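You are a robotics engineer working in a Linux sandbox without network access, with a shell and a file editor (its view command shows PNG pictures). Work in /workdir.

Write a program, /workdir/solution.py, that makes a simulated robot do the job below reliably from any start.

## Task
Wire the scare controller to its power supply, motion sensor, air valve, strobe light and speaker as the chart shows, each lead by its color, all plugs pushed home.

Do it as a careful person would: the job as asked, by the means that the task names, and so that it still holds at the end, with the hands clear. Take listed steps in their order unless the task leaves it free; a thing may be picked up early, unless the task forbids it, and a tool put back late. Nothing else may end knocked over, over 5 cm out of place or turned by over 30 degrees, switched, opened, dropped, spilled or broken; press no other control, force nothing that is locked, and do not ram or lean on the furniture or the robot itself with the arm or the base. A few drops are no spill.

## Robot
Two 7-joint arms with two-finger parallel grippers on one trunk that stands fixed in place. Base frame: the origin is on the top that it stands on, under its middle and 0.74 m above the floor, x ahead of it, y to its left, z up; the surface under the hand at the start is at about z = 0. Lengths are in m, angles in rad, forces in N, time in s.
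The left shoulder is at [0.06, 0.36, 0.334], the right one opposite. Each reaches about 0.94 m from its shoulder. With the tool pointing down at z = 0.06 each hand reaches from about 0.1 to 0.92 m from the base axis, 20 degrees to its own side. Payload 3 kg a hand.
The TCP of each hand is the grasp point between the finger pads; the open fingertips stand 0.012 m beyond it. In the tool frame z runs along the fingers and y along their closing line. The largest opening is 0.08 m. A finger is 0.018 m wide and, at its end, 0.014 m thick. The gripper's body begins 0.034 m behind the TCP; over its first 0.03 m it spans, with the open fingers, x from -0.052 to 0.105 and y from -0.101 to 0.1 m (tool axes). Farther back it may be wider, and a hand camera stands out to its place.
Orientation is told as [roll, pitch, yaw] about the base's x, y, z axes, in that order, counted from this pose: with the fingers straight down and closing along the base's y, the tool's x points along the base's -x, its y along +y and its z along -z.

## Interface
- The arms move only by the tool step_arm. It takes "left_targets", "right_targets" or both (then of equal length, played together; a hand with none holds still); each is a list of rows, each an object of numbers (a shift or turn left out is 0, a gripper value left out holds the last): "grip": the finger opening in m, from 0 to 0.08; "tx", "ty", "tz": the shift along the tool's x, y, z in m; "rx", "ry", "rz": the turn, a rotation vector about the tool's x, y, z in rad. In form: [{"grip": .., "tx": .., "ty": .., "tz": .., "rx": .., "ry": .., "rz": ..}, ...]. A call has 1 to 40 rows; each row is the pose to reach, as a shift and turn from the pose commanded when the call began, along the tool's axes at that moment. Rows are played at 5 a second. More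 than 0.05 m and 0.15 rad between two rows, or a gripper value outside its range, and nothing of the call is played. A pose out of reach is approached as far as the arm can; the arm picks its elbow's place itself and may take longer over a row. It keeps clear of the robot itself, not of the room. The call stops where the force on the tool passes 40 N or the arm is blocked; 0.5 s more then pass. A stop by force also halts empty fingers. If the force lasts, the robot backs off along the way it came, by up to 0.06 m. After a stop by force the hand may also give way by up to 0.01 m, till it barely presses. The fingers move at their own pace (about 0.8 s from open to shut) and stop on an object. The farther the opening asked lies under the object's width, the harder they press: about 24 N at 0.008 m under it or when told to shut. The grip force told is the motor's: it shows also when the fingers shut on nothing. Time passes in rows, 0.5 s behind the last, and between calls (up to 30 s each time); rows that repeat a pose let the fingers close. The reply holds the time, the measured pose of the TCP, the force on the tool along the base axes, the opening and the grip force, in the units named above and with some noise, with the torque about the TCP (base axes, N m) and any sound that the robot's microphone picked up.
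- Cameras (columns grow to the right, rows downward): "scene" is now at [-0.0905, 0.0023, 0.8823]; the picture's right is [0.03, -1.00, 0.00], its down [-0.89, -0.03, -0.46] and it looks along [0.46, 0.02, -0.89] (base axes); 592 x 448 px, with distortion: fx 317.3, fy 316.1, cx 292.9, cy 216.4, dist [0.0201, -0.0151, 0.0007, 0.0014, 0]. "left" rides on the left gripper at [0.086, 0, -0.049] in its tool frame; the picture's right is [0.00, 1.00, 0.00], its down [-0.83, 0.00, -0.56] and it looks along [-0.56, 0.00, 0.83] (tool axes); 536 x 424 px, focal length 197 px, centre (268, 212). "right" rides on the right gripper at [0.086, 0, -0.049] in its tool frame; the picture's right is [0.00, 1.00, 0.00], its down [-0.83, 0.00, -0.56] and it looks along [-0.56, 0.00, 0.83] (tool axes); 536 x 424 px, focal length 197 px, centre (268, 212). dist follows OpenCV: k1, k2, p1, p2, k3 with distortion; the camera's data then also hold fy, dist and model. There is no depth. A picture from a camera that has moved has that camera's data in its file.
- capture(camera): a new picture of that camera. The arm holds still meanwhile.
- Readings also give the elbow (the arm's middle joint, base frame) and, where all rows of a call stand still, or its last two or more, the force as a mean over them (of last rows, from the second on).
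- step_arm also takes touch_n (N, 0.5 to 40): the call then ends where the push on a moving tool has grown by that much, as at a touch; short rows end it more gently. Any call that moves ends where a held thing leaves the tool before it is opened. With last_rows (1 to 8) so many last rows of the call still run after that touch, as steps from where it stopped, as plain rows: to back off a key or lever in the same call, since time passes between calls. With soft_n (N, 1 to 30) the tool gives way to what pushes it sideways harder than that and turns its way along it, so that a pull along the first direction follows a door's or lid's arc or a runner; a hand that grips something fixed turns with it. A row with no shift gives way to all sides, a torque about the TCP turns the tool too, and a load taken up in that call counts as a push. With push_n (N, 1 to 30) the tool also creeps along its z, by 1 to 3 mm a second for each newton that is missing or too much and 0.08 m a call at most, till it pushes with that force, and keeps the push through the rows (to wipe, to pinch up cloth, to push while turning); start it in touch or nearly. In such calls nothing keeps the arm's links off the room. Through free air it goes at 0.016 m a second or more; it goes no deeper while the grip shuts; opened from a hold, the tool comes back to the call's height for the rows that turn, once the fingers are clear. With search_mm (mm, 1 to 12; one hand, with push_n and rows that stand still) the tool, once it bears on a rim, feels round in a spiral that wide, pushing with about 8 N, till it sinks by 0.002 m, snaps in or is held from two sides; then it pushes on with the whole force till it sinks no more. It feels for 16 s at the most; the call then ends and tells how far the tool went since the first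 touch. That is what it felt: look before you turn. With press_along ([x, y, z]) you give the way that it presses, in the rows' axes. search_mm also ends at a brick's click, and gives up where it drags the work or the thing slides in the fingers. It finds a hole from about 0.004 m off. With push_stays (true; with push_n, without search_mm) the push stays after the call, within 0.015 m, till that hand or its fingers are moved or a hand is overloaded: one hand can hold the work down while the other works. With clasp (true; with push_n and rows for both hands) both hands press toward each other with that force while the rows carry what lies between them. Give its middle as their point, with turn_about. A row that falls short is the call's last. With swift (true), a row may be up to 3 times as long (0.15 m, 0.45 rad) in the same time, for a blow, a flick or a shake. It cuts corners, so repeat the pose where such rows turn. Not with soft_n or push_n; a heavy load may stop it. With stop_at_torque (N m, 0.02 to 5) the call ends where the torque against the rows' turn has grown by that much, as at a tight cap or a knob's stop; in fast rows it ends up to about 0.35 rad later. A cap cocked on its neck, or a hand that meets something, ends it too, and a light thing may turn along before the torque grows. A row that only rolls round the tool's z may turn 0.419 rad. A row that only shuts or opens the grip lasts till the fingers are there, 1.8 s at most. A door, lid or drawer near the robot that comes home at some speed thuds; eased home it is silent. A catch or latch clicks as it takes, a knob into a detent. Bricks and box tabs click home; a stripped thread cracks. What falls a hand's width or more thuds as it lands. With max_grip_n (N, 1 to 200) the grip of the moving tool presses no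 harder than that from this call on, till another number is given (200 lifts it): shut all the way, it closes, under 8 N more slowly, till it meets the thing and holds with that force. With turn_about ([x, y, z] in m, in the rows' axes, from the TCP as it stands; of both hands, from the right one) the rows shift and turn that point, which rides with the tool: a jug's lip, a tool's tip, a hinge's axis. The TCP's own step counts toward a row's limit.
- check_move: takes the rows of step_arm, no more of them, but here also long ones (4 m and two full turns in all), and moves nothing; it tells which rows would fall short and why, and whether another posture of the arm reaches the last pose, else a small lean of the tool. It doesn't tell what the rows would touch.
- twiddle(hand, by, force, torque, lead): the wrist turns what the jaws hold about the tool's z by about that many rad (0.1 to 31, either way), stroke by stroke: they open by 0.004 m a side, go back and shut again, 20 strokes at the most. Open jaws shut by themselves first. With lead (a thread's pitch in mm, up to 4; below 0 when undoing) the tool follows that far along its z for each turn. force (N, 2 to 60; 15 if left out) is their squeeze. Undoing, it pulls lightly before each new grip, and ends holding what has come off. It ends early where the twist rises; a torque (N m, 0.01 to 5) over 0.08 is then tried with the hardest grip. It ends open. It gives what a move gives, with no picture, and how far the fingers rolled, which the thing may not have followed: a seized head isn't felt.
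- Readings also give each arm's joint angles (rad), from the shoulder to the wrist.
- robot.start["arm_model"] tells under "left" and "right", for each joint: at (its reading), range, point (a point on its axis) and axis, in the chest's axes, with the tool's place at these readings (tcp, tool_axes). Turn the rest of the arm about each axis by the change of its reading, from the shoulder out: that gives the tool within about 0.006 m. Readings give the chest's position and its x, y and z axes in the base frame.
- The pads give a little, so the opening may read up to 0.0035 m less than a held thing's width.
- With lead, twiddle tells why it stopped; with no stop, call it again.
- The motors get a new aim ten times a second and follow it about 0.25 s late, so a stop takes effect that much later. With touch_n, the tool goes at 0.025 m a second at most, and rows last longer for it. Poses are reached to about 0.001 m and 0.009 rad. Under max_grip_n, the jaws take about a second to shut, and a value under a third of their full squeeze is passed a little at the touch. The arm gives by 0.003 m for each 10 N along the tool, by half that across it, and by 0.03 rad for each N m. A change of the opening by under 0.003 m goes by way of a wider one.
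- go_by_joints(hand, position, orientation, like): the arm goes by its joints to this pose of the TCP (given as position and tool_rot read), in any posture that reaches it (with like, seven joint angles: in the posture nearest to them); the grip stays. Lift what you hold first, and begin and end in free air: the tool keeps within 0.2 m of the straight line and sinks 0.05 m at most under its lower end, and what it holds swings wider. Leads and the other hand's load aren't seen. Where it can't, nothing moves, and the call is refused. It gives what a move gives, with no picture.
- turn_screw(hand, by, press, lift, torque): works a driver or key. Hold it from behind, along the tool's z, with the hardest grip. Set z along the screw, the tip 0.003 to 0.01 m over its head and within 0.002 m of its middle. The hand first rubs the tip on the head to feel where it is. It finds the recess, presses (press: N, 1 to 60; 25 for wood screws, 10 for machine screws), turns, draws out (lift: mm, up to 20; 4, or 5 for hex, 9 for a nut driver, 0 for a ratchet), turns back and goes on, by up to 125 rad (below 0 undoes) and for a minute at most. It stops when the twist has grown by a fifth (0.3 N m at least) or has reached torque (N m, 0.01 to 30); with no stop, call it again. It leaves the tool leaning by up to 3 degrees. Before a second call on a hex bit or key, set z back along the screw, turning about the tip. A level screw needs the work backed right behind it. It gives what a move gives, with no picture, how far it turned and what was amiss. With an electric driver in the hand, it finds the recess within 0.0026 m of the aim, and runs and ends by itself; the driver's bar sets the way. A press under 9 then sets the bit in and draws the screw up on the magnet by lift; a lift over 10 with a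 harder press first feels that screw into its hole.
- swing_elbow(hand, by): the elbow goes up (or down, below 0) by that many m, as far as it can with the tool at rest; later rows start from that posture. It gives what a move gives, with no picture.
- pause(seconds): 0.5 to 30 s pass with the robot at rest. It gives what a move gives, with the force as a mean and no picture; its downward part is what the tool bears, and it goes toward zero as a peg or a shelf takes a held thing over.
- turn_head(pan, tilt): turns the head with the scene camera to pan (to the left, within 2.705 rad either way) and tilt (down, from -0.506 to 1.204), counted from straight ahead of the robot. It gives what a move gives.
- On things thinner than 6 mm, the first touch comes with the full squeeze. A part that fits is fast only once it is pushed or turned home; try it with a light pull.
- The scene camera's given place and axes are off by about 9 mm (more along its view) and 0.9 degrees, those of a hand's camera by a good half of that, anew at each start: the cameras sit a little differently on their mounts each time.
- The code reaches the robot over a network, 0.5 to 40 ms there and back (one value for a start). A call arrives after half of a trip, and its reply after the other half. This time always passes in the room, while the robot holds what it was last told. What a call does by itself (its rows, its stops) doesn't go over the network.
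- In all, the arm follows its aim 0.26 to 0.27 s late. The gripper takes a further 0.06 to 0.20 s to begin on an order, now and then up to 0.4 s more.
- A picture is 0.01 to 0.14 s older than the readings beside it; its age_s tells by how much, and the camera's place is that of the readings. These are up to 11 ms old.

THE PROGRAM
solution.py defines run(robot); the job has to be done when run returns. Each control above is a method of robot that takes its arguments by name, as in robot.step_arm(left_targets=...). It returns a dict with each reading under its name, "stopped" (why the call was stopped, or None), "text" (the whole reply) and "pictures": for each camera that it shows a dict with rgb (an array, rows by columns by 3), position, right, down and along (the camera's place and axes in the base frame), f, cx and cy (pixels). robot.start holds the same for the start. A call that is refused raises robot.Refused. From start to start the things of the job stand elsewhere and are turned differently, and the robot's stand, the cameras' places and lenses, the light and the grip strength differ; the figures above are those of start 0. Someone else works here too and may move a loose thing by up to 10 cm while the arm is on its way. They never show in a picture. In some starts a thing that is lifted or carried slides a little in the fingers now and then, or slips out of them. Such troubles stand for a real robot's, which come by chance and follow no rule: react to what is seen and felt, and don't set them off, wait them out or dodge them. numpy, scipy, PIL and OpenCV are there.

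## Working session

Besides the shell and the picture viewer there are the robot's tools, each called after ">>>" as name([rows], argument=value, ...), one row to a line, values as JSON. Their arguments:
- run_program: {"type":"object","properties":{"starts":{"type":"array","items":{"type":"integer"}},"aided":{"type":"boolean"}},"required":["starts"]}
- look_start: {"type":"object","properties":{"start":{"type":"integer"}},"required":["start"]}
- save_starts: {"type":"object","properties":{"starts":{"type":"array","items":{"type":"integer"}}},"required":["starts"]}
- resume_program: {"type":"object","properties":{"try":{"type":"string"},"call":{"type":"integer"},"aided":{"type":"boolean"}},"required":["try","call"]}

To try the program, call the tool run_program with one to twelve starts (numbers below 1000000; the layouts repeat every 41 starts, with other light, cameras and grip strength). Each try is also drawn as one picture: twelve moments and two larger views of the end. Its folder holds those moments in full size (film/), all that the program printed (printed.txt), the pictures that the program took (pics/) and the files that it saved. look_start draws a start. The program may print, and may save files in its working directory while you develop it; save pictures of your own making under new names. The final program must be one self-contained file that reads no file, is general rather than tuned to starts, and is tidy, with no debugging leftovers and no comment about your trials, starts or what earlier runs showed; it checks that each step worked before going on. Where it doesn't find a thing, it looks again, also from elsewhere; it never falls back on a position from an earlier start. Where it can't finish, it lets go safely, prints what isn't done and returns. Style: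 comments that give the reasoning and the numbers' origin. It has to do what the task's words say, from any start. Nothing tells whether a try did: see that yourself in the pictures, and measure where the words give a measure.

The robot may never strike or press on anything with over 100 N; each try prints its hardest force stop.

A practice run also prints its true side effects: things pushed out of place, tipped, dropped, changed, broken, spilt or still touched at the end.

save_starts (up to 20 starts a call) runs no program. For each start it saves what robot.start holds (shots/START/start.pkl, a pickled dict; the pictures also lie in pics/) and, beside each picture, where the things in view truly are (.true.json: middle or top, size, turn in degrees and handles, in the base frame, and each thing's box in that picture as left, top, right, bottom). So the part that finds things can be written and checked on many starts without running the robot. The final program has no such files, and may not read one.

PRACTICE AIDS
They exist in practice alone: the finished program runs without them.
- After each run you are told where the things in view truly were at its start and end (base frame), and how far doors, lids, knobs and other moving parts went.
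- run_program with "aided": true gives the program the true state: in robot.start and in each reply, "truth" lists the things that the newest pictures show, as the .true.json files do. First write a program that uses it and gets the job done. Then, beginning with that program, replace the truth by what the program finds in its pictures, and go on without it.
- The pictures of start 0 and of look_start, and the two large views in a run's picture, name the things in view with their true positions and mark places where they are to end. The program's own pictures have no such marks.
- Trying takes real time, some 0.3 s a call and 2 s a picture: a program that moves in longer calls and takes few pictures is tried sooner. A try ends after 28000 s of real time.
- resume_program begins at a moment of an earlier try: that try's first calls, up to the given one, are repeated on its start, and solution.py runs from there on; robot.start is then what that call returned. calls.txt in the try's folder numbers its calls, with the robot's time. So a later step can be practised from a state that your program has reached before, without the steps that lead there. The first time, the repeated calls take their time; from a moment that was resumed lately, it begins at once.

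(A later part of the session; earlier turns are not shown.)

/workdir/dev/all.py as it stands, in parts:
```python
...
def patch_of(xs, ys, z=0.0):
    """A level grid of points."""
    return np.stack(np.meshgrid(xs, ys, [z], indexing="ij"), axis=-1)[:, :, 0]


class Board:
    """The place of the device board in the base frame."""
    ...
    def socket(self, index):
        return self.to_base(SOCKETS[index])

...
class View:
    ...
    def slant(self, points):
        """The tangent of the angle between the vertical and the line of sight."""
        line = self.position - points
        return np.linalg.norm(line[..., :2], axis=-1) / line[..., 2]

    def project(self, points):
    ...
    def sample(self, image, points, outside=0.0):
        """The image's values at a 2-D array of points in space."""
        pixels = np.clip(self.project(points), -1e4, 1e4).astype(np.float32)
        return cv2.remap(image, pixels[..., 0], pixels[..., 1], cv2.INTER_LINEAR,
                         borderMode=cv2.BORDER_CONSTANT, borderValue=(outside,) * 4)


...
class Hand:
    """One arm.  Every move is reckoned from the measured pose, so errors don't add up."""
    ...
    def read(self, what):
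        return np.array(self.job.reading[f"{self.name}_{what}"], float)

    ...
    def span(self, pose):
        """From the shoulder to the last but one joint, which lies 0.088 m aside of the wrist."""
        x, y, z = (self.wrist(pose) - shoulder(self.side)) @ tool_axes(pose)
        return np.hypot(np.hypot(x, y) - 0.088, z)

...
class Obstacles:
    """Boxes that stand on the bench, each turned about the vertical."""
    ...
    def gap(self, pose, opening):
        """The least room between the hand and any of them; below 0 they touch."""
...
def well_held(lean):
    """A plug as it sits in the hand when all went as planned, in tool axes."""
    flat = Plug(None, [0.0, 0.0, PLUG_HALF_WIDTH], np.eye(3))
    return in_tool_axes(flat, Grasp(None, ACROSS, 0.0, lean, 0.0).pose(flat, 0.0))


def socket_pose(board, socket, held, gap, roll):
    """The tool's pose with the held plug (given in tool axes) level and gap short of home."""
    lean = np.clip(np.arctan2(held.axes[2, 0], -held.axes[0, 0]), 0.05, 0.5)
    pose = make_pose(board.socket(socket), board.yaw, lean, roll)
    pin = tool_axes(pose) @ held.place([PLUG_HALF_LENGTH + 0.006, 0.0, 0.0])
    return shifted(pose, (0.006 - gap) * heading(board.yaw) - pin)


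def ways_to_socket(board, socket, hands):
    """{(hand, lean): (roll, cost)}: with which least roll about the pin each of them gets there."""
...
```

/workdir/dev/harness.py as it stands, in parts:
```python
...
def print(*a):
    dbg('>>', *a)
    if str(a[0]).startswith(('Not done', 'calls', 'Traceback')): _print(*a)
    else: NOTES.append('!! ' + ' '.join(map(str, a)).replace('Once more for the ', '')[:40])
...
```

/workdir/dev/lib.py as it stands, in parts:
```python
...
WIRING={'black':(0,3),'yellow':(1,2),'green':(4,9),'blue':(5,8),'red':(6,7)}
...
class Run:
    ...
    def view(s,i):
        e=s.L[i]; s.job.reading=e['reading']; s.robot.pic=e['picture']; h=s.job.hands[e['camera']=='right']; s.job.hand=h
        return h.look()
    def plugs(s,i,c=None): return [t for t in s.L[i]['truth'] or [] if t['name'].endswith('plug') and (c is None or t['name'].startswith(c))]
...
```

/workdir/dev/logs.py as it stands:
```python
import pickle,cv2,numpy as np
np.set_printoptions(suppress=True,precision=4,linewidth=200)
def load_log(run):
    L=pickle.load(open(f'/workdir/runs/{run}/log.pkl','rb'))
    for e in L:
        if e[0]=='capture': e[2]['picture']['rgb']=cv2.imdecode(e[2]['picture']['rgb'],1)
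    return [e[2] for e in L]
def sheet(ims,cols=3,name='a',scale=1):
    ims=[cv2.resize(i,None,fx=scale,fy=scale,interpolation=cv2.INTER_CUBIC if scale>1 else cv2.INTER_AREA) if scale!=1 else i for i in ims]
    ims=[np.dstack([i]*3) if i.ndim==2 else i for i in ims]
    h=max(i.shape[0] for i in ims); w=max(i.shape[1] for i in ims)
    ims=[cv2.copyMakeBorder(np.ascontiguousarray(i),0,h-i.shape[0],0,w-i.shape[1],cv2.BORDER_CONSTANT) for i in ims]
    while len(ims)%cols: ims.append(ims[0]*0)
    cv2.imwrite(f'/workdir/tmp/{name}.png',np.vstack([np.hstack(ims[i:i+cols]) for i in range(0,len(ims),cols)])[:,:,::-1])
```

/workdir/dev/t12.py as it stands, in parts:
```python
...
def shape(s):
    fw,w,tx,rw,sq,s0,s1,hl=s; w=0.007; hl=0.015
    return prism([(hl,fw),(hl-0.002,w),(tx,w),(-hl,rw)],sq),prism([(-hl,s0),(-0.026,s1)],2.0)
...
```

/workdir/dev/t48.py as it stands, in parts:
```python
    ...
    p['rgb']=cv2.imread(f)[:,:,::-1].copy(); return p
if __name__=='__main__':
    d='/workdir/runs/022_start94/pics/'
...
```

```bash
cd /workdir/runs/025_start59; grep -n -E '^(== step|>>|== missed|== no)' log.txt | cut -c1-120 | sed -n '14,200p' | awk '{printf "%s | ", $0} END {print ""}' | sed 's/== step //g; s/>> Once more for the //g'
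```

```text
344:468.7 yellow 1 across r in 0.0 | 384:528.1 yellow 2 cable l move 2.26 | 407:565.0 yellow 2 across l in 0.46 | 450:633.7 red 7 across l in 0.38 | 490:693.8 red 6 across r in 0.33 | 534:751.5 green 4 across r in 2.59 | 574:814.7 green 9 along l move 2.4 | 587:green lead: it snagged on something | 601:871.1 green 9 across l move 6.06 | 626:910.6 green 9 across l move 1.82 | 659:955.7 green 9 across r in 1.54 | 664:green lead: the arm can't make that move | 679:978.6 green 9 reversed l move 1.83 | 709:1017.5 green 9 across r in 0.89 | 745:== missed [ 1. -1. -1.] | 758:== missed [ 2. -1. -1.] | 772:== missed [ 2. -1. -1.] | 774:green lead: the plug did not go in | 796:1190.0 green 9 along l move 2.45 | 807:green lead: the fingers shut to 0.0001 m | 818:1214.7 green 9 reversed l move 2.7 | 829:green lead: the fingers shut to 0.0006 m | 837:1234.1 green 9 askew r move 8.86 | 854:green lead: it snagged on something | 866:1268.4 green 9 cable l move 7.62 | 891:1314.2 green 9 along l move 3.65 | 923:1367.1 green 9 across r in 1.21 | 952:green lead: the plug has tipped too far in the fingers | 984:1467.3 black 0 along r move 1.35 | 1020:1507.0 black 0 across r in 0.0 | 1059:1565.5 black 3 across l in 0.04 | 1097:1624.8 green 9 across r in 2.84 | 1125:green lead: the plug has tipped too far in the fingers | 1153:1720.9 green 9 along r move 3.59 | 1181:1754.8 green 9 across r in 1.21 | 1218:== missed [12.  0. -7.] | 1234:== missed [ 7.  0. -6.] | 1250:== missed [ 7.  0. -7.] | 1252:green lead: the plug did not go in | 1281:1951.7 green 9 across r in 2.91 | 1318:== missed [14. -5. -1.] | 1334:== missed [15.  2. -5.] | 1350:== missed [15.  1. -6.] | 1352:green lead: the plug did not go in | 1381:2156.3 green 9 reversed r move 3.74 | 1410:2191.1 green 9 reversed r move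 4.42 | 1440:2229.2 green 9 reversed r move 4.76 | 1470:2266.3 green 9 across r in 1.61 | 1505:green lead: a pose is out of reach | 1532:2379.7 green 9 across r in 3.15 | 1567:green lead: a pose is out of reach | 1584:>> Not done: the black plug for socket 1 from the left has not been pressed home. | 1585:>> Not done: the yellow plug for socket 2 from the left has not been pressed home. | 1586:>> Not done: the yellow plug for socket 3 from the left has not been pressed home. | 1587:>> Not done: the black plug for socket 4 from the left has not been pressed home. | 1588:>> Not done: the green plug for socket 5 from the left has not been pressed home. | 1589:>> Not done: the blue plug for socket 6 from the left has not been pressed home. | 1590:>> Not done: the red plug for socket 7 from the left has not been pressed home. | 1591:>> Not done: the red plug for socket 8 from the left has not been pressed home. | 1592:>> Not done: the blue plug for socket 9 from the left has not been pressed home. | 1593:>> Not done: the green plug for socket 10 from the left is not plugged in. | 1594:>> calls 1281 checks 40 real s 3347 clock 2482.2 elbow -0.505 | 
```

```bash
cd /workdir/dev; cat p6_plan.py
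```

```text
# ---------------------------------------------------------------- planning
STAND_OFF = 0.020    # from a plug's body to the device before the push: the longer pins are 14 mm
ACROSS, REVERSED, ALONG, ASKEW, CABLE = "across", "reversed", "along", "askew", "cable"
# What the opening reads with a good hold: a plug is 14 by 30 mm, a cable 3.5 mm thick.
HELD_WIDTH = {ACROSS: (0.011, 0.016), REVERSED: (0.011, 0.016), ALONG: (0.011, 0.035),
              ASKEW: (0.002, 0.06), CABLE: (0.001, 0.0055)}


@functools.lru_cache(None)
def hand_outline(opening):
    """Points on the hand's underside, in tool axes."""
    inner = opening / 2

    def both_sides(xs, ys, z):
        return [(x, side * y, z) for x in xs for y in ys for side in (1, -1)]

    return np.array(
        both_sides((-0.009, 0.0, 0.009), inner + np.array([0.0, 0.007, 0.014]), 0.012)  # fingers
        + both_sides((-0.009, 0.009), [inner + 0.016], -0.008)
        + both_sides((-0.011, 0.011), [inner + 0.022], -0.02)
        + both_sides((-0.018, 0.018), np.linspace(0.0, 0.101, 11), -0.034)              # palm
        + both_sides((-0.032, 0.032), np.linspace(0.0, 0.104, 5), -0.06)
        + both_sides([-0.052], (0.0, 0.02), -0.045)                                     # its nose
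        + both_sides(np.linspace(0.03, 0.104, 7), (0.0, 0.012, 0.024), -0.036))         # camera


class Obstacles:
    """Boxes that stand on the bench, each turned about the vertical."""

    def __init__(self, board, filled=(), plugs=()):
        self.boxes = []
        for box in FIXTURES:
            self.add(board.origin, board.yaw, box)
        for socket in filled:            # with the stiff first piece of its cable
            self.add(board.socket(socket), board.yaw, ((-0.05, 0.0), (-0.008, 0.008), (0, 0.0495)))
        for side in (1, -1):             # the arms' bases, with the room that they are given
            self.add(shoulder(side), 0.0, ((-0.2, 0.095), (-0.095, 0.095), (0, 0.4)))
        self.add(np.zeros(3), 0.0, ((-0.2, 0.06), (-0.055, 0.055), (0, 1.0)))        # the mast
        for plug in plugs:
            top = plug.centre[2] + 0.008
            self.add(plug.centre, plug.yaw, ((-0.016, 0.016), (-0.0078, 0.0078), (0, top)))
            self.add(plug.centre, plug.yaw, ((-0.028, 0.028), (-0.003, 0.003), (0, top - 0.005)))
        self.boxes = np.array(self.boxes)

    def add(self, origin, yaw, box):
        middle = origin + turn_z(yaw) @ np.mean(box, axis=1)
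        halves = np.ptp(box[:2], axis=1) / 2
        self.boxes.append([*middle[:2], np.cos(yaw), np.sin(yaw), *halves, box[2][1]])

    def gap(self, pose, opening):
        """The least room between the hand and any of them; below 0 they touch."""
        points = pose[:3] + hand_outline(opening) @ tool_axes(pose).T
        x, y, cos, sin, half_x, half_y, top = self.boxes.T[:, :, None]
        dx, dy = points[:, 0] - x, points[:, 1] - y
        return np.maximum.reduce([abs(dx * cos + dy * sin) - half_x,
                                  abs(dy * cos - dx * sin) - half_y, points[:, 2] - top]).min()


@dataclasses.dataclass
class Grasp:
    """One way to take a plug, or its cable.

    ACROSS takes the body by its sides with the pin ahead: only so can it be plugged in.  The
    hand is 0.2 m long in the way it closes, so next to the board or in a crowd that doesn't
    fit; then the plug is first laid elsewhere, taken REVERSED, ALONG its body, ASKEW or by its
    CABLE.
    """
    hand: Hand
    kind: str
    turn: float                          # from the plug's heading to the tool's
    lean: float
    opening: float
    low: float = 0.0015                  # from the plug's underside up to the fingertips
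    offset: tuple = (0.0, 0.0)           # of the fingers from its middle, along the tool's x and y
    cost: float = 0.0

    def pose(self, plug, near):
        """The pose in which the fingers shut; near is a yaw that settles the whole turns."""
        pose = make_pose(plug.centre, near + wrap(plug.yaw + self.turn - near), self.lean)
        if self.kind == ALONG:           # the fingertips rest on the pin and the sleeve
            up = 0.003
        else:
            radius = 0.002 if self.kind == CABLE else PLUG_HALF_WIDTH
            edge = (0.009 + self.offset[0]) * np.sin(self.lean)      # of the leaning tips
            up = (self.low - radius + edge) / np.cos(self.lean)
        return shifted(pose, tool_axes(pose) @ [*self.offset, -0.012 - up])

    @property
    def lift(self):
        """A plug is lifted over the leads that hang from the sockets; a cable is drawn along."""
        return [0.0, 0.0, 0.018 if self.kind == CABLE else 0.055]

    def shut(self):
        """The grasp as it is once the pads have squared the thing between them."""
        if self.kind == ALONG:
            return self
        return dataclasses.replace(self, turn=np.pi * round(self.turn / np.pi))


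@dataclasses.dataclass
class Step:
    """Take the thing (the plug, or a spot on its cable); then plug it in, or lay it down."""
    cost: float
    grasp: Grasp
    plug: Plug
    thing: Plug
    yaw: float                           # of the tool as it takes hold
    socket: int
    place: np.ndarray = None             # the tool's pose for laying it down
    roll: float = 0.0                    # of the tool at the socket


def in_tool_axes(plug, pose):
    axes = tool_axes(pose)
    return Plug(plug.colour, (plug.centre - pose[:3]) @ axes, axes.T @ plug.axes)


def well_held(lean):
    """A plug as it sits in the hand when all went as planned, in tool axes."""
    flat = Plug(None, [0.0, 0.0, PLUG_HALF_WIDTH], np.eye(3))
    return in_tool_axes(flat, Grasp(None, ACROSS, 0.0, lean, 0.0).pose(flat, 0.0))


def socket_pose(board, socket, held, gap, roll):
    """The tool's pose with the held plug (given in tool axes) level and gap short of home."""
    lean = np.clip(np.arctan2(held.axes[2, 0], -held.axes[0, 0]), 0.05, 0.5)
    pose = make_pose(board.socket(socket), board.yaw, lean, roll)
    pin = tool_axes(pose) @ held.place([PLUG_HALF_LENGTH + 0.006, 0.0, 0.0])
    return shifted(pose, (0.006 - gap) * heading(board.yaw) - pin)


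def ways_to_socket(board, socket, hands):
    """{(hand, lean): (roll, cost)}: with which least roll about the pin each of them gets there."""
    obstacles = Obstacles(board, set(range(len(SOCKETS))) - {socket})
    ways = {}
    for hand, lean in itertools.product(hands, (LEAN, 0.17, 0.35, 0.09)):
        for roll in -hand.side * np.arange(0.0, 0.25, 0.04):
            poses = [socket_pose(board, socket, well_held(lean), gap, roll)
                     for gap in (0.0, STAND_OFF)]
            if all(hand.reaches(pose) and obstacles.gap(pose, 0.024) > 0.002 for pose in poses):
                ways[hand, lean] = roll, abs(roll) + 0.4 * hand.strain(poses[1])
                break
    return ways


class Planner:
    """Chooses the next step for one plug, given the bench as it lies.

    Costs are rough odds of a mishap, scaled so that laying a plug elsewhere costs about 1.
    """

    def __init__(self, job, bench, plug, socket, yields_to=None):
        self.job, self.board, self.bench = job, job.board, bench
        self.yields_to = yields_to       # the colour of a lead that is to be plugged in first
        self.plug, self.socket, self.ways = plug, socket, job.ways[socket]
        self.failures, self.moves = job.failures[socket], job.mishaps[socket, "moved"]
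        self.loose = [p for plugs in bench.plugs.values() for p in plugs if p is not plug]
        self.obstacles = Obstacles(self.board, job.filled, self.loose)
        left, right = job.wiring[plug.colour]
        self.side, mate = (1, right) if socket == left else (-1, left)
        # The lead's far end: the other socket, the other plug, or out of sight.
        self.anchored = mate in job.filled
        self.far_end = next((p.centre for p in self.loose if p.colour == plug.colour), None)
        if self.anchored:
            self.far_end = self.board.entry(mate)
        self.course = bench.trace(plug.colour, plug.place([-0.025, 0.0, 0.0]), self.far_end)
        self.others = [colour for colour in HUES if colour != plug.colour]
        self.arches = [colour for colour in self.others if job.filled & set(job.wiring[colour])]
        # Lifted from under a lead that is plugged in, a plug would hook it and pull it out.
        crossings = list(bench.crossings(plug, self.course, self.arches))
        around = plug.place(patch_of(np.arange(-0.08, 0.04, CELL), np.arange(-0.04, 0.04, CELL)))
        if socket in job.caught and bench.cables(around, self.arches).mean() > 0.005:
            crossings.append(0.04)
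        self.pinned_at = max(crossings, default=None)
        self.crossed = len(bench.crossings(plug, self.course, self.others)) > 0

    def holds(self, grasp, thing, margin=0.0):
        """The tool's poses (they differ by whole turns) in which this grasp is clear to make."""
        # A cable lies easiest if its plug is turned to the board from its own side.
        poses = [grasp.pose(thing, self.side * quarters * np.pi / 2) for quarters in (1, -3)]
        poses = [pose for pose in poses if grasp.hand.reaches(pose, margin)
                 and grasp.hand.reaches(at_height(pose, CARRY_Z), margin)]
        least = margin + (0.0005 if grasp.kind == ALONG else 0.0015)
        return poses if poses and self.obstacles.gap(poses[0], grasp.opening) > least else []

    def in_the_way(self, grasp, thing):
        """The cost of the cables that lie where the fingers come down and close."""
        pose, inner = grasp.pose(thing, 0.0), grasp.opening / 2

        def share(nearest, colours, steepness=8):
            across = np.arange(nearest, inner + 0.017, 0.002)
            tips = patch_of(np.arange(-0.01, 0.011, 0.002), np.r_[across, -across], 0.012)
            found = self.bench.cables(pose[:3] + tips @ tool_axes(pose).T, colours)
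            return min(0.7, steepness * found.mean()) + 2 * found.mean()

        if grasp.kind == CABLE:
            # The fingertips must get down to the bench, except just behind the plug: there the
            # cable is still high enough to be taken over another that lies flat.
            raised = np.linalg.norm(thing.centre - self.plug.centre) < 0.04
            return max((1.0 if raised else 3.0) * share(0.0, self.others, 20),
                       3.0 * share(0.0, self.arches, 20), 2.0 * share(inner, [thing.colour]))
        if grasp.kind == ALONG:
            return max(0.4 * share(0.014, self.others), share(0.014, self.arches))
        if grasp.kind == ASKEW:
            return max(share(0.007, self.others), 2.0 * share(0.007, self.arches))
        # Fingertips 4.5 mm up pass over a lying cable, though not over one that hangs.
        lying = max(share(0.007, self.others), share(0.0105, [thing.colour]))
        return max((0.4 if grasp.low > 0.004 else 2.0) * lying, share(0.007, self.arches))

    def rate(self, grasp, thing):
        """The grasp's steps without their sequel, with what speaks against them as cost."""
        poses = self.holds(grasp, thing)
        if not poses:
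            return []
        cost = (grasp.cost + self.in_the_way(grasp, thing)
                + 0.3 * (self.obstacles.gap(poses[0], grasp.opening) < 0.003)
                + 0.1 * (grasp.hand is not self.job.hand)
                + 0.5 * self.failures[grasp.kind] + self.failures[grasp.kind, grasp.hand])
        cost += sum(kind == grasp.kind and np.linalg.norm(spot - thing.centre) < 0.02
                    for kind, spot in self.job.awkward)
        if grasp.kind == ASKEW:          # as it is turned, its pin may swing against the board
            swing = 0.029 * abs(np.cos(poses[0][3] - self.board.yaw))
            cost += 1.0 * (self.board.depth(thing.centre) - swing < 0.012)
        if grasp.kind != CABLE:
            cost += max(4.0 * (self.pinned_at is not None), 2.0 * (thing.covered > 0.05),
                        0.6 * self.crossed)
        return [Step(cost + grasp.hand.strain(pose), grasp, self.plug, thing, pose[3], self.socket)
                for pose in poses]

    @staticmethod
    def by_the_sides(hand, kind, lean):
        """A low hold is the better one: held high, a plug tips when its pin meets the rim."""
        turn = 0.0 if kind == ACROSS else np.pi
        return [Grasp(hand, kind, turn, lean, opening, low, (0.0, aside),
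                      abs(lean - LEAN) + 60 * (low - 0.0015) + 10 * (0.028 - opening + abs(aside)))
                for opening, aside in ((0.028, 0.0), (0.022, 0.0), (0.024, 0.002), (0.024, -0.002))
                for low in (0.0015, 0.0045)]

    @staticmethod
    def by_the_ends(hand, turn):
        """Up to 0.2 rad off the plug's axis, the pads hold its end faces.  Farther off, they
        would ride up over its round corners; so there they go down beside the pin and the
        cable, which takes a wider opening, and they turn the plug as they close."""
        off = np.arcsin(abs(np.cos(turn)))
        if off < 0.21:
            kind, opening, cost = ALONG, 0.040, 0.3 + 1.5 * off
        elif 0.36 < off < 1.3:
            opening = round(np.clip(0.014 + 0.026 / np.tan(off), 0.034, 0.08), 3)
            kind, cost = ASKEW, 0.3 + 12 * opening
        else:
            return []
        return [Grasp(hand, kind, turn, lean, opening, 0.003, (back, 0.0),
                      cost + 0.2 * lean + 30 * abs(back))
                for lean in (0.09, 0.25, 0.33, 0.40) for back in (0.0, -0.003, 0.003, 0.0055)]

    def plug_in(self):
        """The best step that takes the plug straight to its socket, or None."""
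        steps = []
        for (hand, lean), (roll, cost) in self.ways.items() if self.plug.match else ():
            for grasp in self.by_the_sides(hand, ACROSS, lean):
                for step in self.rate(grasp, self.plug):
                    step.roll = roll
                    step.cost += cost + 0.6 * (self.side * step.yaw < -np.pi / 2)
                    steps.append(step)
        return min(steps, key=lambda step: step.cost, default=None)

    def ready(self, centre, yaw):
        """Whether a plug that lay there could be taken to its socket, with room to spare."""
        plug = Plug(None, centre, turn_z(yaw))
        return any(self.holds(Grasp(hand, ACROSS, 0.0, lean, 0.034), plug, 0.008)
                   for hand, lean in self.ways if lean == LEAN or (hand, LEAN) not in self.ways)

    def spots(self, trailing):
        """(cost, centre, yaw) of places to lay the plug down, the cheapest first."""
        plug = self.plug
        grid = patch_of(np.arange(-0.34, -0.09, 0.015), np.arange(-0.40, 0.35, 0.015))
        centres = self.board.to_base(grid.reshape(-1, 3)) + [0.0, 0.0, PLUG_HALF_WIDTH]

        def near(point, reach):
            return np.linalg.norm(centres - point, axis=1, keepdims=True) < reach

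        shift = (centres - plug.centre)[:, :2]
        distance = np.linalg.norm(shift, axis=1, keepdims=True)
        if trailing:                     # a dragged plug ends up pointing back the way it came
            yaws = np.arctan2(-shift[:, 1:], -shift[:, :1])
            cost = 9.0 * (distance < 0.06)
            if self.pinned_at is not None:                   # straight back, and well clear
                cost += abs(wrap(yaws - plug.yaw)) + 9.0 * (distance < self.pinned_at + 0.06)
        else:
            turns = np.linspace(-0.9, 0.9, 7)
            yaws = np.tile(plug.yaw + turns, (len(centres), 1))
            cost = 0.35 * abs(turns) + 9.0 * (distance < 0.03)
        cost += 2.0 * distance
        if self.far_end is not None:
            span = np.linalg.norm((centres - self.far_end)[:, :2], axis=1, keepdims=True)
            if self.anchored:            # it must not get taut
                cost += 9.0 * (span > CABLE_LENGTH[plug.colour] - 0.07)
            else:                        # the stiff cable would push its other plug away
                pushed = np.linalg.norm((plug.centre - self.far_end)[:2]) - span
                cost += 2.0 * np.maximum(pushed - 0.03, 0)
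        along = np.stack([np.cos(yaws), np.sin(yaws), 0 * yaws], axis=-1)
        aside = np.cross([0.0, 0.0, 1.0], along)
        under = [self.bench.cables(centres[:, None] + x * along + y * aside, self.others)
                 for x in np.linspace(-0.024, 0.024, 5) for y in np.linspace(-0.028, 0.028, 15)]
        cost += 5.0 * np.mean(under, axis=0)
        for other in self.loose:
            cost += 9.0 * near(other.centre, 0.04)
        if self.yields_to:
            cost += 2.0 * self.job.overhung(centres, self.yields_to, 0.25, 0.01)[:, None]
        for kind, spot in self.job.awkward:
            cost += 0.6 * (kind == ACROSS) * near(spot, 0.06)
        for flat in np.argsort(cost, axis=None):
            at = np.unravel_index(flat, cost.shape)
            if cost[at] > 5.0:
                return
            centre, yaw = centres[at[0]], yaws[at]
            # Let go, the springy cable turns the plug part of the way back to where it would
            # point by itself; a lead bends over some 0.25 m when its end is moved sideways.
            free = plug.yaw + np.arctan((centre - plug.centre) @ plug.axes[:, 1] / 0.25)
            back = 0.0 if trailing else 0.6 * wrap(free - yaw)
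            if all(self.ready(centre, yaw + t) for t in (min(back, 0) - 0.15, max(back, 0) + 0.15)):
                yield cost[at], centre, yaw

    def plug_holds(self):
        """The best step, still without its place, of each sort of grasp on the plug itself."""
        for hand in self.job.hands:
            sorts = [self.by_the_sides(hand, kind, lean)
                     for kind in (ACROSS, REVERSED) for lean in (LEAN, 0.09)]
            facing = self.board.yaw - self.plug.yaw
            turns = [*(facing + np.linspace(-0.16, 0.16, 5)),
                     *(eighths * np.pi / 4 for eighths in (-3, -2, -1, 1, 2, 3))]
            for grasps in sorts + [self.by_the_ends(hand, turn) for turn in turns]:
                rated = [step for grasp in grasps for step in self.rate(grasp, self.plug)]
                if rated and self.plug.match:
                    yield min(rated, key=lambda step: step.cost), 0.0

    def cable_holds(self):
        """The best steps that take the cable, each with how far behind the plug they take it."""
        course, colour = self.course, self.plug.colour
        behind = 0.025 + lengths_along(course)
        own = self.bench.maps[colour][self.bench.cell(course)]
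        rated = []
        for i in range(3, len(course) - 6, 2):
            # Behind a plug in its socket the cable hangs in the air for about 0.1 m.
            hanging = self.anchored and behind[-1] - behind[i] < 0.11
            if hanging or own[i - 3:i + 4].min() < 0.15 or behind[i] < (self.pinned_at or 0) + 0.02:
                continue
            dx, dy, _ = course[max(i - 5, 0)] - course[i + 5]
            spot = Plug(colour, [*course[i, :2], 0.002], turn_z(np.arctan2(dy, dx)))
            # A lead that runs under or beside this one would be taken along with it.
            strip = spot.place(patch_of(np.arange(-0.026, 0.027, CELL), (-0.004, 0.0, 0.004)))
            cost = 0.8 + 3.0 * behind[i] + 3.0 * self.bench.cables(strip, self.others).mean()
            # Where the hand has no room to close across the cable, it closes at a slant.
            for slant in (0.0, 0.5, 0.9):
                opening = round(0.011 + 0.023 * np.tan(slant), 3)
                grasps = [Grasp(hand, CABLE, turn, 0.0, opening, 0.0, cost=cost + 0.5 * slant)
                          for hand in self.job.hands
                          for turn in {slant, -slant, np.pi + slant, np.pi - slant}]
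                steps = [step for grasp in grasps for step in self.rate(grasp, spot)]
                rated += [(step, behind[i]) for step in steps]
                if steps:
                    break
        return sorted(rated, key=lambda pair: pair[0].cost)[:40]

    def sweep(self, start, end):
        """The cost of leads that hang from their sockets in the way of fingers going low."""
        fingers = np.linspace(-0.02, 0.02, 11)
        points = np.linspace(start, end, 12)[:, None, None] + patch_of(fingers, fingers)
        hanging = self.bench.cables(points, self.arches) * (self.board.depth(points) < 0.14)
        return 1.5 * min(1.0, 30 * hanging.mean())

    def way_is_clear(self, step, place):
        grasp = step.grasp
        way = np.linspace(grasp.pose(step.thing, step.yaw), place, 6)[1:-1]
        return self.obstacles.gap(place, grasp.opening) > 0.003 and all(
            self.obstacles.gap(shifted(pose, grasp.lift), 0.0) > 0.0 for pose in way)

    def lay_elsewhere(self):
        """The best step that brings the plug to where it can be taken to its socket, or None."""
        spots = [list(itertools.islice(self.spots(trailing), 60)) for trailing in (False, True)]
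        best = None
        for step, behind in [*self.plug_holds(), *self.cable_holds()]:
            grasp = step.grasp
            trailing = grasp.kind == CABLE and (behind > 0.075 or self.pinned_at is not None)
            for cost, centre, yaw in spots[bool(trailing)]:
                if best and step.cost + cost >= best.cost:
                    break
                middle = [*(centre - behind * heading(yaw))[:2], step.thing.centre[2]]
                place = grasp.shut().pose(Plug(None, middle, turn_z(yaw)), step.yaw)
                spare = CABLE_LENGTH[self.plug.colour] - behind - 0.05
                if self.anchored and np.linalg.norm(middle - self.far_end) > spare:
                    continue
                if grasp.hand.reaches(place, 0.02) and self.way_is_clear(step, place):
                    cost += step.cost + grasp.hand.strain(place)
                    if grasp.kind == CABLE:
                        cost += self.sweep(step.thing.centre, middle)
                    if not best or cost < best.cost:
                        best = dataclasses.replace(step, cost=cost, place=place)
        return best

    def best_step(self):
        """Plug it in if that is easy; each move that it has had makes the choice less choosy."""
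        direct = self.plug_in()
        if direct and direct.cost < 0.8 + 0.4 * self.moves:
            return direct
        moved = self.lay_elsewhere()
        if moved:
            moved.cost += 0.8 + 0.3 * self.moves
        return min(filter(None, (direct, moved)), key=lambda step: step.cost, default=None)
```

```bash
cd /workdir/runs/025_start59; sed -n '705,775p' log.txt | cut -c1-250
```

```text
    #558 r t=1016.1 [0.3198, -0.0491, 0.1941] [0.0, 0.395, -0.002] F [0.4, -0.3, 0.6] w 0.0802    
    #559 r t=1017.5 [0.2713, -0.0435, 0.14] [-0.004, 0.599, -0.002] F [0.2, -0.7, -0.5] w 0.0802    
    #560 picture 121 right
option green 9 [ 0.2269 -0.0419  0.0071] 167 m0.82 c0.00 pinned None False (0.89, 'across', 'right', None)
== step 1017.5 green 9 across r in 0.89
Grasp(hand=<<run_path>.Hand object at 0x7f6fcf5e2d50>, kind='across', turn=0.0, lean=0.17, opening=0.028, low=0.0015, offset=(0.0, 0.0), cost=0.09) 2.9073505422757107 0.0
    #561 r t=1021.0 [0.25, -0.0423, 0.1452] [-0.007, 0.215, 0.729] F [-0.7, 0.4, -0.5] w 0.0802    
    #562 r t=1022.8 [0.2305, -0.0425, 0.1493] [0.004, -0.051, 1.349] F [0.1, 0.3, 0.7] w 0.0802    
    #563 r t=1023.6 [0.2288, -0.0424, 0.1503] [-0.003, -0.044, 1.454] F [0.0, 0.2, -0.8] w 0.0802    
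    #565 r t=1025.3 [0.2284, -0.0429, 0.141] [0.002, -0.089, 2.058] F [0.1, -0.4, 0.7] w 0.0282    
    #566 r t=1026.8 [0.228, -0.0424, 0.1336] [0.003, -0.148, 2.665] F [0.3, 0.2, -0.2] w 0.0282    
    #567 r t=1028.3 [0.229, -0.041, 0.105] [0.0, -0.169, 2.906] F [-0.1, -0.4, 0.4] w 0.0282    
    #568 picture 122 right
aim 1 [ 0.2255 -0.0414  0.0075] [165.6987  -1.1037] m0.87 c0.00 ERR [ 1.7 -0.7 -2.6] tilt 82/91 yaw -92.0
    #569 r t=1029.7 [0.2269, -0.0433, 0.0475] [-0.003, -0.169, 2.895] F [-0.1, -0.6, 0.1] w 0.0282    
    #570 picture 123 right
aim 2 [ 0.2256 -0.0417  0.0092] [167.4837  -6.7532] m0.93 c0.00 ERR [ 1.6 -0.4 -0.9] tilt 82/97 yaw -92.0
    #571 r t=1030.7 [0.2267, -0.0408, 0.0332] [-0.003, -0.17, 2.924] F [-0.1, -0.5, -0.2] w 0.0282    
    #572 r t=1033.0 [0.2266, -0.0415, 0.0182] [0.005, -0.168, 2.922] F [-0.7, -0.6, 1.0] w 0.0282 {'touch_n': 3.0}   
    #573 r t=1034.1 [0.2266, -0.0415, 0.0182] [0.005, -0.168, 2.922] F [0.7, -0.4, 0.0] w 0.0152    
    #574 r t=1040.8 [0.2586, -0.1094, 0.1045] [0.007, 0.106, 2.434] F [-0.8, 0.5, 0.0] w 0.0152 {'touch_n': 4.0}   
    #575 r t=1043.3 [0.2694, -0.1558, 0.1048] [-0.007, 0.326, 2.073] F [1.0, 0.4, -0.2] w 0.0152 {'touch_n': 4.0}   
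    #576 r t=1045.8 [0.283, -0.202, 0.1054] [0.009, 0.417, 1.704] F [-0.3, -0.5, 0.2] w 0.0152 {'touch_n': 4.0}   
    #577 r t=1048.3 [0.2943, -0.2515, 0.1045] [0.003, 0.49, 1.34] F [-0.5, 0.6, -0.3] w 0.0152 {'touch_n': 4.0}   
    #578 r t=1050.8 [0.3078, -0.2985, 0.1047] [-0.002, 0.562, 0.972] F [-0.4, -0.5, 0.3] w 0.0152 {'touch_n': 4.0}   
    #579 r t=1053.2 [0.3206, -0.3449, 0.1044] [0.002, 0.48, 0.611] F [-0.3, 0.3, -0.6] w 0.0152 {'touch_n': 4.0}   
    #580 r t=1055.1 [0.3283, -0.3763, 0.1054] [0.002, 0.422, 0.368] F [-0.6, -0.3, -1.2] w 0.0152 {'touch_n': 4.0}   
    #581 r t=1057.0 [0.3359, -0.4094, 0.1051] [-0.003, 0.473, 0.12] F [-0.1, 1.2, -1.0] w 0.0152 {'touch_n': 4.0}   
    #582 r t=1058.3 [0.3405, -0.4243, 0.1057] [0.003, 0.497, -0.002] F [-0.2, 1.1, 0.3] w 0.0152 {'touch_n': 4.0}   
    #583 picture 124 right
held [0.0006 0.0003 0.009 ] 16.379026812716557 prior ERR [ 1.  -0.3 -0.9] tilt 44/135 yaw 133.0 seen ERR [0.8 0.4 0.1] tilt 44/137 yaw 133.0 m0.95 c0.00
    #584 r t=1060.2 [0.3716, -0.4253, 0.0964] [-0.002, 0.182, -0.002] F [-0.2, -0.7, -0.4] w 0.0152 {'touch_n': 4.0}   
    #585 r t=1062.2 [0.3927, -0.4258, 0.0753] [0.002, -0.126, -0.004] F [-0.6, 0.8, -0.4] w 0.0152 {'touch_n': 4.0}   
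    #586 r t=1064.2 [0.3948, -0.425, 0.0505] [0.002, -0.307, 0.003] F [0.0, -0.2, -0.1] w 0.0151 {'touch_n': 4.0}   
    #587 r t=1064.9 [0.4036, -0.4262, 0.0491] [0.0, -0.321, -0.005] F [-0.4, 0.0, 0.5] w 0.0151    
    #588 r t=1065.6 [0.4141, -0.4248, 0.0506] [0.0, -0.312, 0.005] F [0.3, -0.5, -0.1] w 0.0151    
    #589 r t=1068.1 [0.429, -0.4249, 0.0496] [0.002, -0.323, -0.002] F [2.5, 1.8, -0.3] w 0.0151 {'touch_n': 5.0} stopped in row 10 (right hand): the force on the tool changed by as much as was asked; the commanded pose now   
pushed [ 4.796  -0.7942  0.1829] False
    #590 r t=1077.5 [0.433, -0.4247, 0.051] [0.005, -0.279, -0.021] F [-2.4, 0.1, -0.3] w 0.0152 {'push_n': 20.0, 'search_mm': 6.0} stopped in row 5 (right hand): it sank and bears again, or is held from two sides; the commanded pose is now t the rig
searched [ 0.796  -0.9942 -1.2171] False
== missed [ 1. -1. -1.]
    #591 r t=1078.8 [0.4172, -0.4245, 0.0512] [0.005, -0.278, -0.021] F [-0.8, 0.2, 0.4] w 0.0152    
    #592 r t=1083.6 [0.4042, -0.4202, 0.1047] [0.003, 0.019, -0.018] F [-0.3, -0.3, 0.2] w 0.0152 {'touch_n': 4.0}   
    #593 r t=1087.7 [0.325, -0.3889, 0.1049] [-0.003, 0.496, -0.002] F [-0.3, 0.5, -1.2] w 0.0152 {'touch_n': 4.0}   
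    #594 picture 125 right
held [0.0006 0.0007 0.008 ] 18.107592198426904 prior ERR [ 1.7  0.1 -0.1] tilt 44/137 yaw 139.0 seen ERR [ 1.1  1.  -0.3] tilt 44/137 yaw 139.0 m0.95 c0.00
    #595 r t=1093.2 [0.3959, -0.4251, 0.049] [0.007, -0.323, 0.0] F [-0.7, -0.9, 0.2] w 0.0152 {'touch_n': 4.0}   
    #596 r t=1093.9 [0.4039, -0.4265, 0.0507] [-0.002, -0.321, 0.003] F [-0.3, 0.8, 0.3] w 0.0152    
    #597 r t=1094.7 [0.4139, -0.4255, 0.0494] [-0.003, -0.321, -0.005] F [-0.3, 0.1, 0.6] w 0.0151    
    #598 r t=1097.3 [0.4301, -0.4251, 0.0499] [-0.002, -0.321, -0.003] F [2.7, -0.1, -0.3] w 0.0151 {'touch_n': 5.0} stopped in row 11 (right hand): the force on the tool changed by as much as was asked; the commanded pose now   
pushed [ 4.3038 -0.647   0.0289] False
    #599 r t=1105.6 [0.4327, -0.4246, 0.0509] [0.011, -0.309, -0.028] F [-2.6, 0.6, 0.4] w 0.0151 {'push_n': 20.0, 'search_mm': 6.0} stopped in row 5 (right hand): it sank and bears again, or is held from two sides; the commanded pose is now t the ri
searched [ 1.7038 -1.147  -0.9711] False
== missed [ 2. -1. -1.]
    #600 r t=1107.0 [0.4171, -0.4242, 0.0508] [0.011, -0.309, -0.03] F [0.4, -0.1, -0.3] w 0.0151    
    #601 r t=1113.3 [0.3414, -0.3755, 0.1048] [0.005, 0.335, -0.005] F [-0.5, -0.7, -0.3] w 0.0151 {'touch_n': 4.0}   
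    #602 r t=1115.5 [0.31, -0.3538, 0.1045] [-0.003, 0.494, 0.0] F [0.5, 0.6, 0.2] w 0.0151 {'touch_n': 4.0}   
    #603 picture 126 right
held [0.0012 0.0009 0.0079] 18.36570031345913 prior ERR [1.3 0.2 0.9] tilt 43/137 yaw 142.0 seen ERR [0.9 1.  0.6] tilt 43/138 yaw 142.0 m0.96 c0.00
    #604 r t=1121.5 [0.3952, -0.4252, 0.0704] [-0.003, -0.215, 0.002] F [0.0, 0.9, -0.7] w 0.015 {'touch_n': 4.0}   
    #605 r t=1122.8 [0.3953, -0.4264, 0.0503] [0.002, -0.34, -0.007] F [0.7, 0.5, -0.2] w 0.015 {'touch_n': 4.0}   
    #606 r t=1123.5 [0.4039, -0.4253, 0.0498] [0.002, -0.34, 0.003] F [0.4, 0.7, -0.4] w 0.015    
    #607 r t=1124.2 [0.415, -0.4258, 0.0505] [0.002, -0.34, -0.007] F [-0.2, 0.1, 0.1] w 0.015    
    #608 r t=1125.9 [0.4232, -0.4258, 0.0504] [0.003, -0.342, -0.005] F [-0.7, 0.7, 0.8] w 0.015 {'touch_n': 5.0} stopped in row 6 (right hand): the force on the tool changed by as much as was asked; the commanded pose now l  
pushed [11.4933  0.1492 -0.2009] False
    #609 r t=1140.8 [0.4326, -0.4249, 0.0516] [-0.007, -0.309, -0.007] F [-1.2, 0.8, 0.0] w 0.015 {'push_n': 20.0, 'search_mm': 6.0} stopped in row 5 (right hand): it sank and bears again, or is held from two sides; the commanded pose is now t the ri
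searched [ 2.0933 -0.7508 -1.4009] False
== missed [ 2. -1. -1.]
    #610 r t=1142.1 [0.4166, -0.4246, 0.0515] [-0.007, -0.307, -0.007] F [0.3, 1.0, -0.4] w 0.015    
>> Once more for the green lead: the plug did not go in
    #611 r t=1146.9 [0.3931, -0.3767, 0.1047] [-0.005, 0.014, 0.351] F [0.0, -0.4, -0.3] w 0.015 {'touch_n': 12.0}   
```

```bash
cd /workdir/dev; cat > t54.py <<'E'
from lib import *
R=Run('025_start59')
for i in (121,123,124,125): print(i,[(t['centre'],t['tilt'],t['yaw']) for t in R.plugs(i,'green')])
print(R.board.origin,R.board.yaw,R.board.socket(9))
sheet([R.L[i]['picture']['rgb'] for i in (121,123,124,126)],2)
E
python3 t54.py; grep -h -E '^(pushed|searched)' /workdir/runs/02[135]_*/log.txt | awk '/^pushed/{p=$0} /^searched/{print p, $0}' | grep 'searched.*False' | grep 'pushed.*False' | head -30; sed -n '/#590 /p' /workdir/runs/025_start59/log.txt
```

```text
121 [([0.438, -0.055, 0.042], 90, 123.0), ([0.225, -0.042, 0.01], 82, -92.0)]
123 [([0.438, -0.055, 0.042], 90, 123.0), ([0.225, -0.042, 0.01], 82, -92.0)]
124 [([0.438, -0.055, 0.042], 90, 89.0), ([0.337, -0.424, 0.098], 44, 133.0)]
125 [([0.438, -0.055, 0.042], 90, 80.0), ([0.321, -0.389, 0.098], 44, 139.0)]
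[ 0.451  -0.0545  0.    ] -0.000633307203166863 [ 0.4508 -0.4245  0.042 ]
pushed [19.5704 -0.429   0.8023] False searched [11.9704  0.871  -1.4977] False
pushed [ 4.796  -0.7942  0.1829] False searched [ 0.796  -0.9942 -1.2171] False
pushed [ 4.3038 -0.647   0.0289] False searched [ 1.7038 -1.147  -0.9711] False
pushed [11.4933  0.1492 -0.2009] False searched [ 2.0933 -0.7508 -1.4009] False
pushed [15.1921 -0.6181  1.0335] False searched [12.3921  0.1819 -7.1665] False
pushed [15.0667 -0.1672  0.6311] False searched [ 6.5667  0.3328 -6.2689] False
pushed [15.4343 -0.4371  0.319 ] False searched [ 6.5343  0.2629 -6.681 ] False
pushed [14.9493  0.1183  0.5935] False searched [14.2493 -5.4817 -0.6065] False
pushed [15.015  -0.2432  0.2927] False searched [14.615   2.1568 -4.8073] False
pushed [15.1322 -0.4826 -0.6451] False searched [14.8322  1.3174 -6.0451] False
    #590 r t=1077.5 [0.433, -0.4247, 0.051] [0.005, -0.279, -0.021] F [-2.4, 0.1, -0.3] w 0.0152 {'push_n': 20.0, 'search_mm': 6.0} stopped in row 5 (right hand): it sank and bears again, or is held from two sides; the commanded pose is now t the right tool went since the first touch: [0.0031, 0.0003, 0.001] 
```

View /workdir/tmp/a.png

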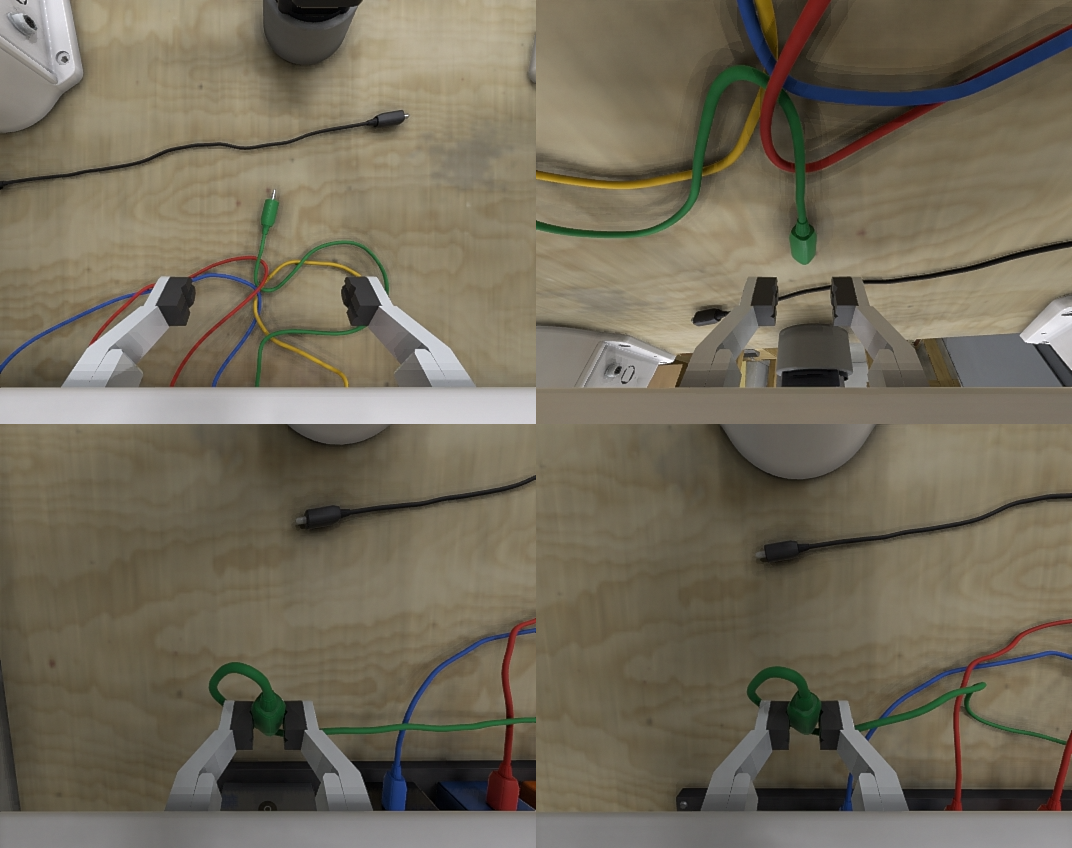

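```bash
cd /workdir/dev; cat > t55.py <<'E'
from lib import *
def top(R,idx,xr=(0.05,0.47),yr=(-0.58,0.48),res=0.0022):
    xs=np.arange(xr[1],xr[0],-res); ys=np.arange(yr[1],yr[0],-res); P=patch_of(xs,ys,0.004)
    acc=np.zeros(P.shape[:2]+(3,)); W=np.zeros(P.shape[:2])
    for i in idx:
        v=R.view(i); w=v.sample(1.0-v.blind.astype(np.float32),P)*(v.project(P)[...,1]<380)/(0.2+v.slant(P))**8
        acc+=v.sample(v.rgb.astype(np.float32),P)*w[...,None]; W+=w
    im=np.uint8(np.clip(acc/(W[...,None]+1e-9),0,255))
    return im
def surveys(name,lo=0,hi=1e9,n=9,**k):
    R=Run(name); S=R.surveys(); pairs=[(a,b) for a,b in zip(S,S[1:]) if b==a+1]
    ims=[]
    for a,b in pairs:
        t=R.L[b]['reading']['clock']
        if lo<=t<=hi:
            im=top(R,(a,b),**k); cv2.putText(im,'%d t=%d'%(b,t),(3,14),0,0.5,(255,255,255),1); ims.append(im)
    return ims[:n]
if __name__=='__main__':
    a=sys.argv; sheet(surveys(a[1],float(a[2]),float(a[3]),int(a[4]) if len(a)>4 else 9),3)
E
python3 t55.py 025_start59 700 1200 9; grep -E '^(option|== step|>>|room)' /workdir/runs/025_start59/log.txt | awk '/step 693/{f=1} f{print} /step 1017/{exit}' | cut -c1-190
```

```text
== step 693.8 red 6 across r in 0.33
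option green 4 [0.2672 0.2878 0.007 ] 93 m0.89 c0.00 pinned None False (2.66, 'across', 'right', None)
option green 9 [ 0.2834 -0.2548  0.007 ] -80 m0.89 c0.00 pinned None False (2.78, 'along', 'left', array([ 0.1892, -0.0972,  0.0217, -3.8598,  0.09  ,  0.    ]))
option green 4 [0.2673 0.2888 0.007 ] 92 m0.90 c0.00 pinned None False (2.59, 'across', 'right', None)
option green 9 [ 0.2834 -0.2548  0.007 ] -80 m0.89 c0.00 pinned None False (2.78, 'along', 'left', array([ 0.1892, -0.0972,  0.0217, -3.8598,  0.09  ,  0.    ]))
== step 751.5 green 4 across r in 2.59
option green 9 [ 0.285  -0.2571  0.007 ] -64 m0.86 c0.00 pinned None False (2.46, 'along', 'left', array([ 0.3202, -0.0059,  0.0222, -2.089 ,  0.09  ,  0.    ]))
option green 9 [ 0.2857 -0.2578  0.007 ] -65 m0.90 c0.00 pinned None False (2.4, 'along', 'left', array([ 0.3352, -0.0059,  0.0222, -2.1139,  0.09  ,  0.    ]))
== step 814.7 green 9 along l move 2.4
>> Once more for the green lead: it snagged on something
option green 9 [ 0.2828 -0.2594  0.007 ] -82 m0.86 c0.00 pinned 0.04 False (6.26, 'across', 'left', array([ 0.2045, -0.0936,  0.0184, -2.3292,  0.26  ,  0.    ]))
option green 9 [ 0.283 -0.259  0.007] -81 m0.87 c0.00 pinned 0.04 False (6.06, 'across', 'left', array([ 0.203 , -0.0771,  0.0184, -2.308 ,  0.26  ,  0.    ]))
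== step 871.1 green 9 across l move 6.06
option green 9 [ 0.19   -0.0961  0.0069] -155 m0.89 c0.00 pinned None False (2.05, 'across', 'left', array([ 0.1887, -0.0481,  0.0184, -2.699 ,  0.26  ,  0.    ]))
option green 9 [ 0.19   -0.0969  0.0071] -156 m0.88 c0.00 pinned None False (1.82, 'across', 'left', array([ 0.1896, -0.065 ,  0.0185, -2.7285,  0.26  ,  0.    ]))
== step 910.6 green 9 across l move 1.82
option green 9 [ 0.1822 -0.0739  0.0068] -171 m0.87 c0.00 pinned None False (1.99, 'across', 'right', None)
option green 9 [ 0.1826 -0.0748  0.007 ] -172 m0.89 c0.00 pinned None False (1.54, 'across', 'right', None)
== step 955.7 green 9 across r in 1.54
>> Once more for the green lead: the arm can't make that move
option green 9 [ 0.1818 -0.0758  0.0068] -174 m0.88 c0.00 pinned None False (2.16, 'reversed', 'left', array([ 0.2429, -0.0797,  0.0183,  0.1052,  0.26  ,  0.    ]))
option green 9 [ 0.1824 -0.0751  0.007 ] -172 m0.89 c0.00 pinned None False (1.83, 'reversed', 'left', array([ 0.2288, -0.0347,  0.0154,  0.132 ,  0.26  ,  0.    ]))
== step 978.6 green 9 reversed l move 1.83
option green 9 [ 0.2267 -0.043   0.0069] 163 m0.89 c0.00 pinned None False (1.44, 'across', 'right', None)
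option green 9 [ 0.2269 -0.0419  0.0071] 167 m0.82 c0.00 pinned None False (0.89, 'across', 'right', None)
== step 1017.5 green 9 across r in 0.89
```

View /workdir/tmp/a.png

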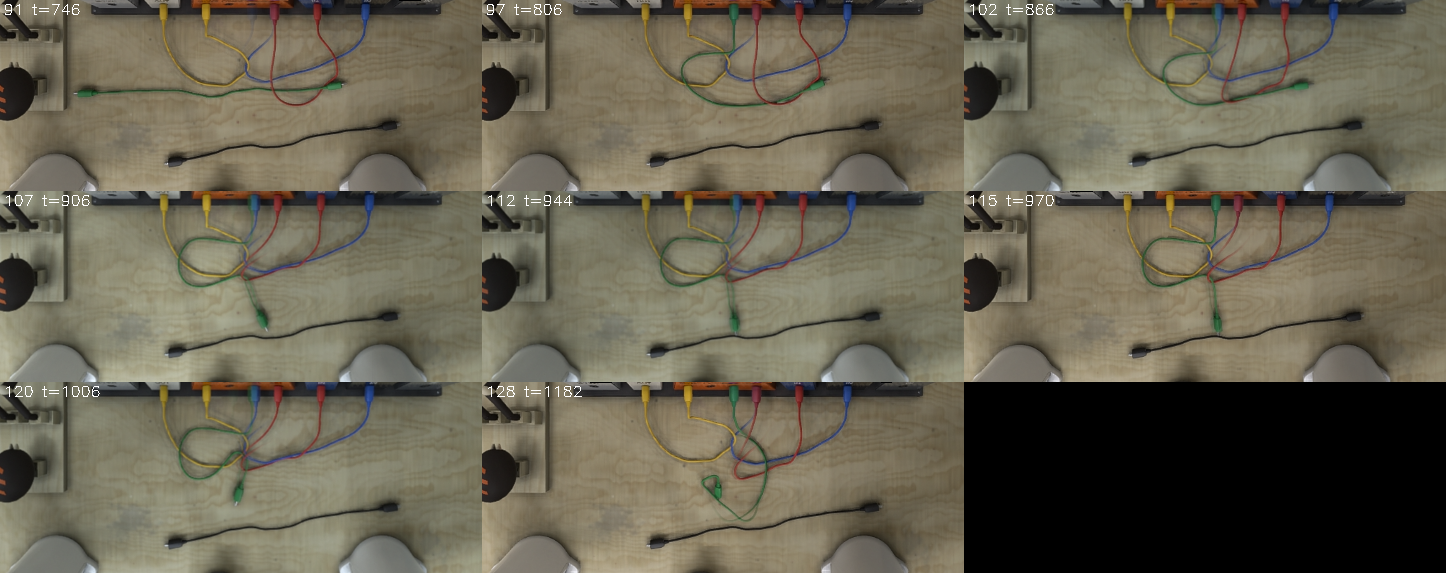

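```bash
cd /workdir/dev; cat > t56.py <<'E'
from lib import *
import glob,os
n=0;bad=0
for f in sorted(glob.glob('/workdir/runs/0[12]*_*/log.txt')):
    name=f.split('/')[3]
    if name<'017': continue
    T=open(f).read().split('\n'); idx=[i for i,l in enumerate(T) if l.startswith('== step')]+[len(T)]
    for a,b in zip(idx,idx[1:]):
        w=T[a].split()
        if w[7]!='in': continue
        s=int(w[4]); side=1 if s==min(WIRING[w[3]]) else -1
        yaw=float(T[a+1].split(') ')[-1].split()[0])
        res=[l[20:70] for l in T[a:b] if l.startswith('>> Once')]+[l[3:] for l in T[a:b] if l.startswith('== missed')]
        n+=1; bad+=bool(res)
        if side*yaw<-np.pi/2: print(name,w[3],s,w[6],round(np.degrees(yaw)),res)
print(n,bad)
class J: robot=None
H=Hand(J,'left',1); B=Board(0.451,-0.055,0)
for filled in (set(range(9)),set(range(8))):
  O=Obstacles(B,filled)
  for lean in (0.26,0.35):
    print(lean,[(round(float(r),2),round(float(H.span(p)),3),round(float(O.gap(p,0.024))*1000)) for r in np.arange(0.2,0.5,0.04) for p in [socket_pose(B,9,well_held(lean),0,-r)]])
B=Board(0.451,-0.005,0); print({(h.name,l):v for (h,l),v in ways_to_socket(B,9,[H,Hand(J,'right',-1)]).items()})
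E
python3 t56.py
```

```text
017_start3 green 9 r 90 [' green lead: it snagged on something']
017_start57 green 9 r 154 [" green lead: the arm can't make that move"]
017_start57 green 9 r 121 []
018_start57 green 9 r 157 [" green lead: the arm can't make that move"]
019_start14 black 3 r 259 []
020_start14 black 3 r 258 []Traceback (most recent call last):
  File "/workdir/dev/t56.py", line 10, in <module>
    if w[7]!='in': continue
       ~^^^
IndexError: list index out of range
```

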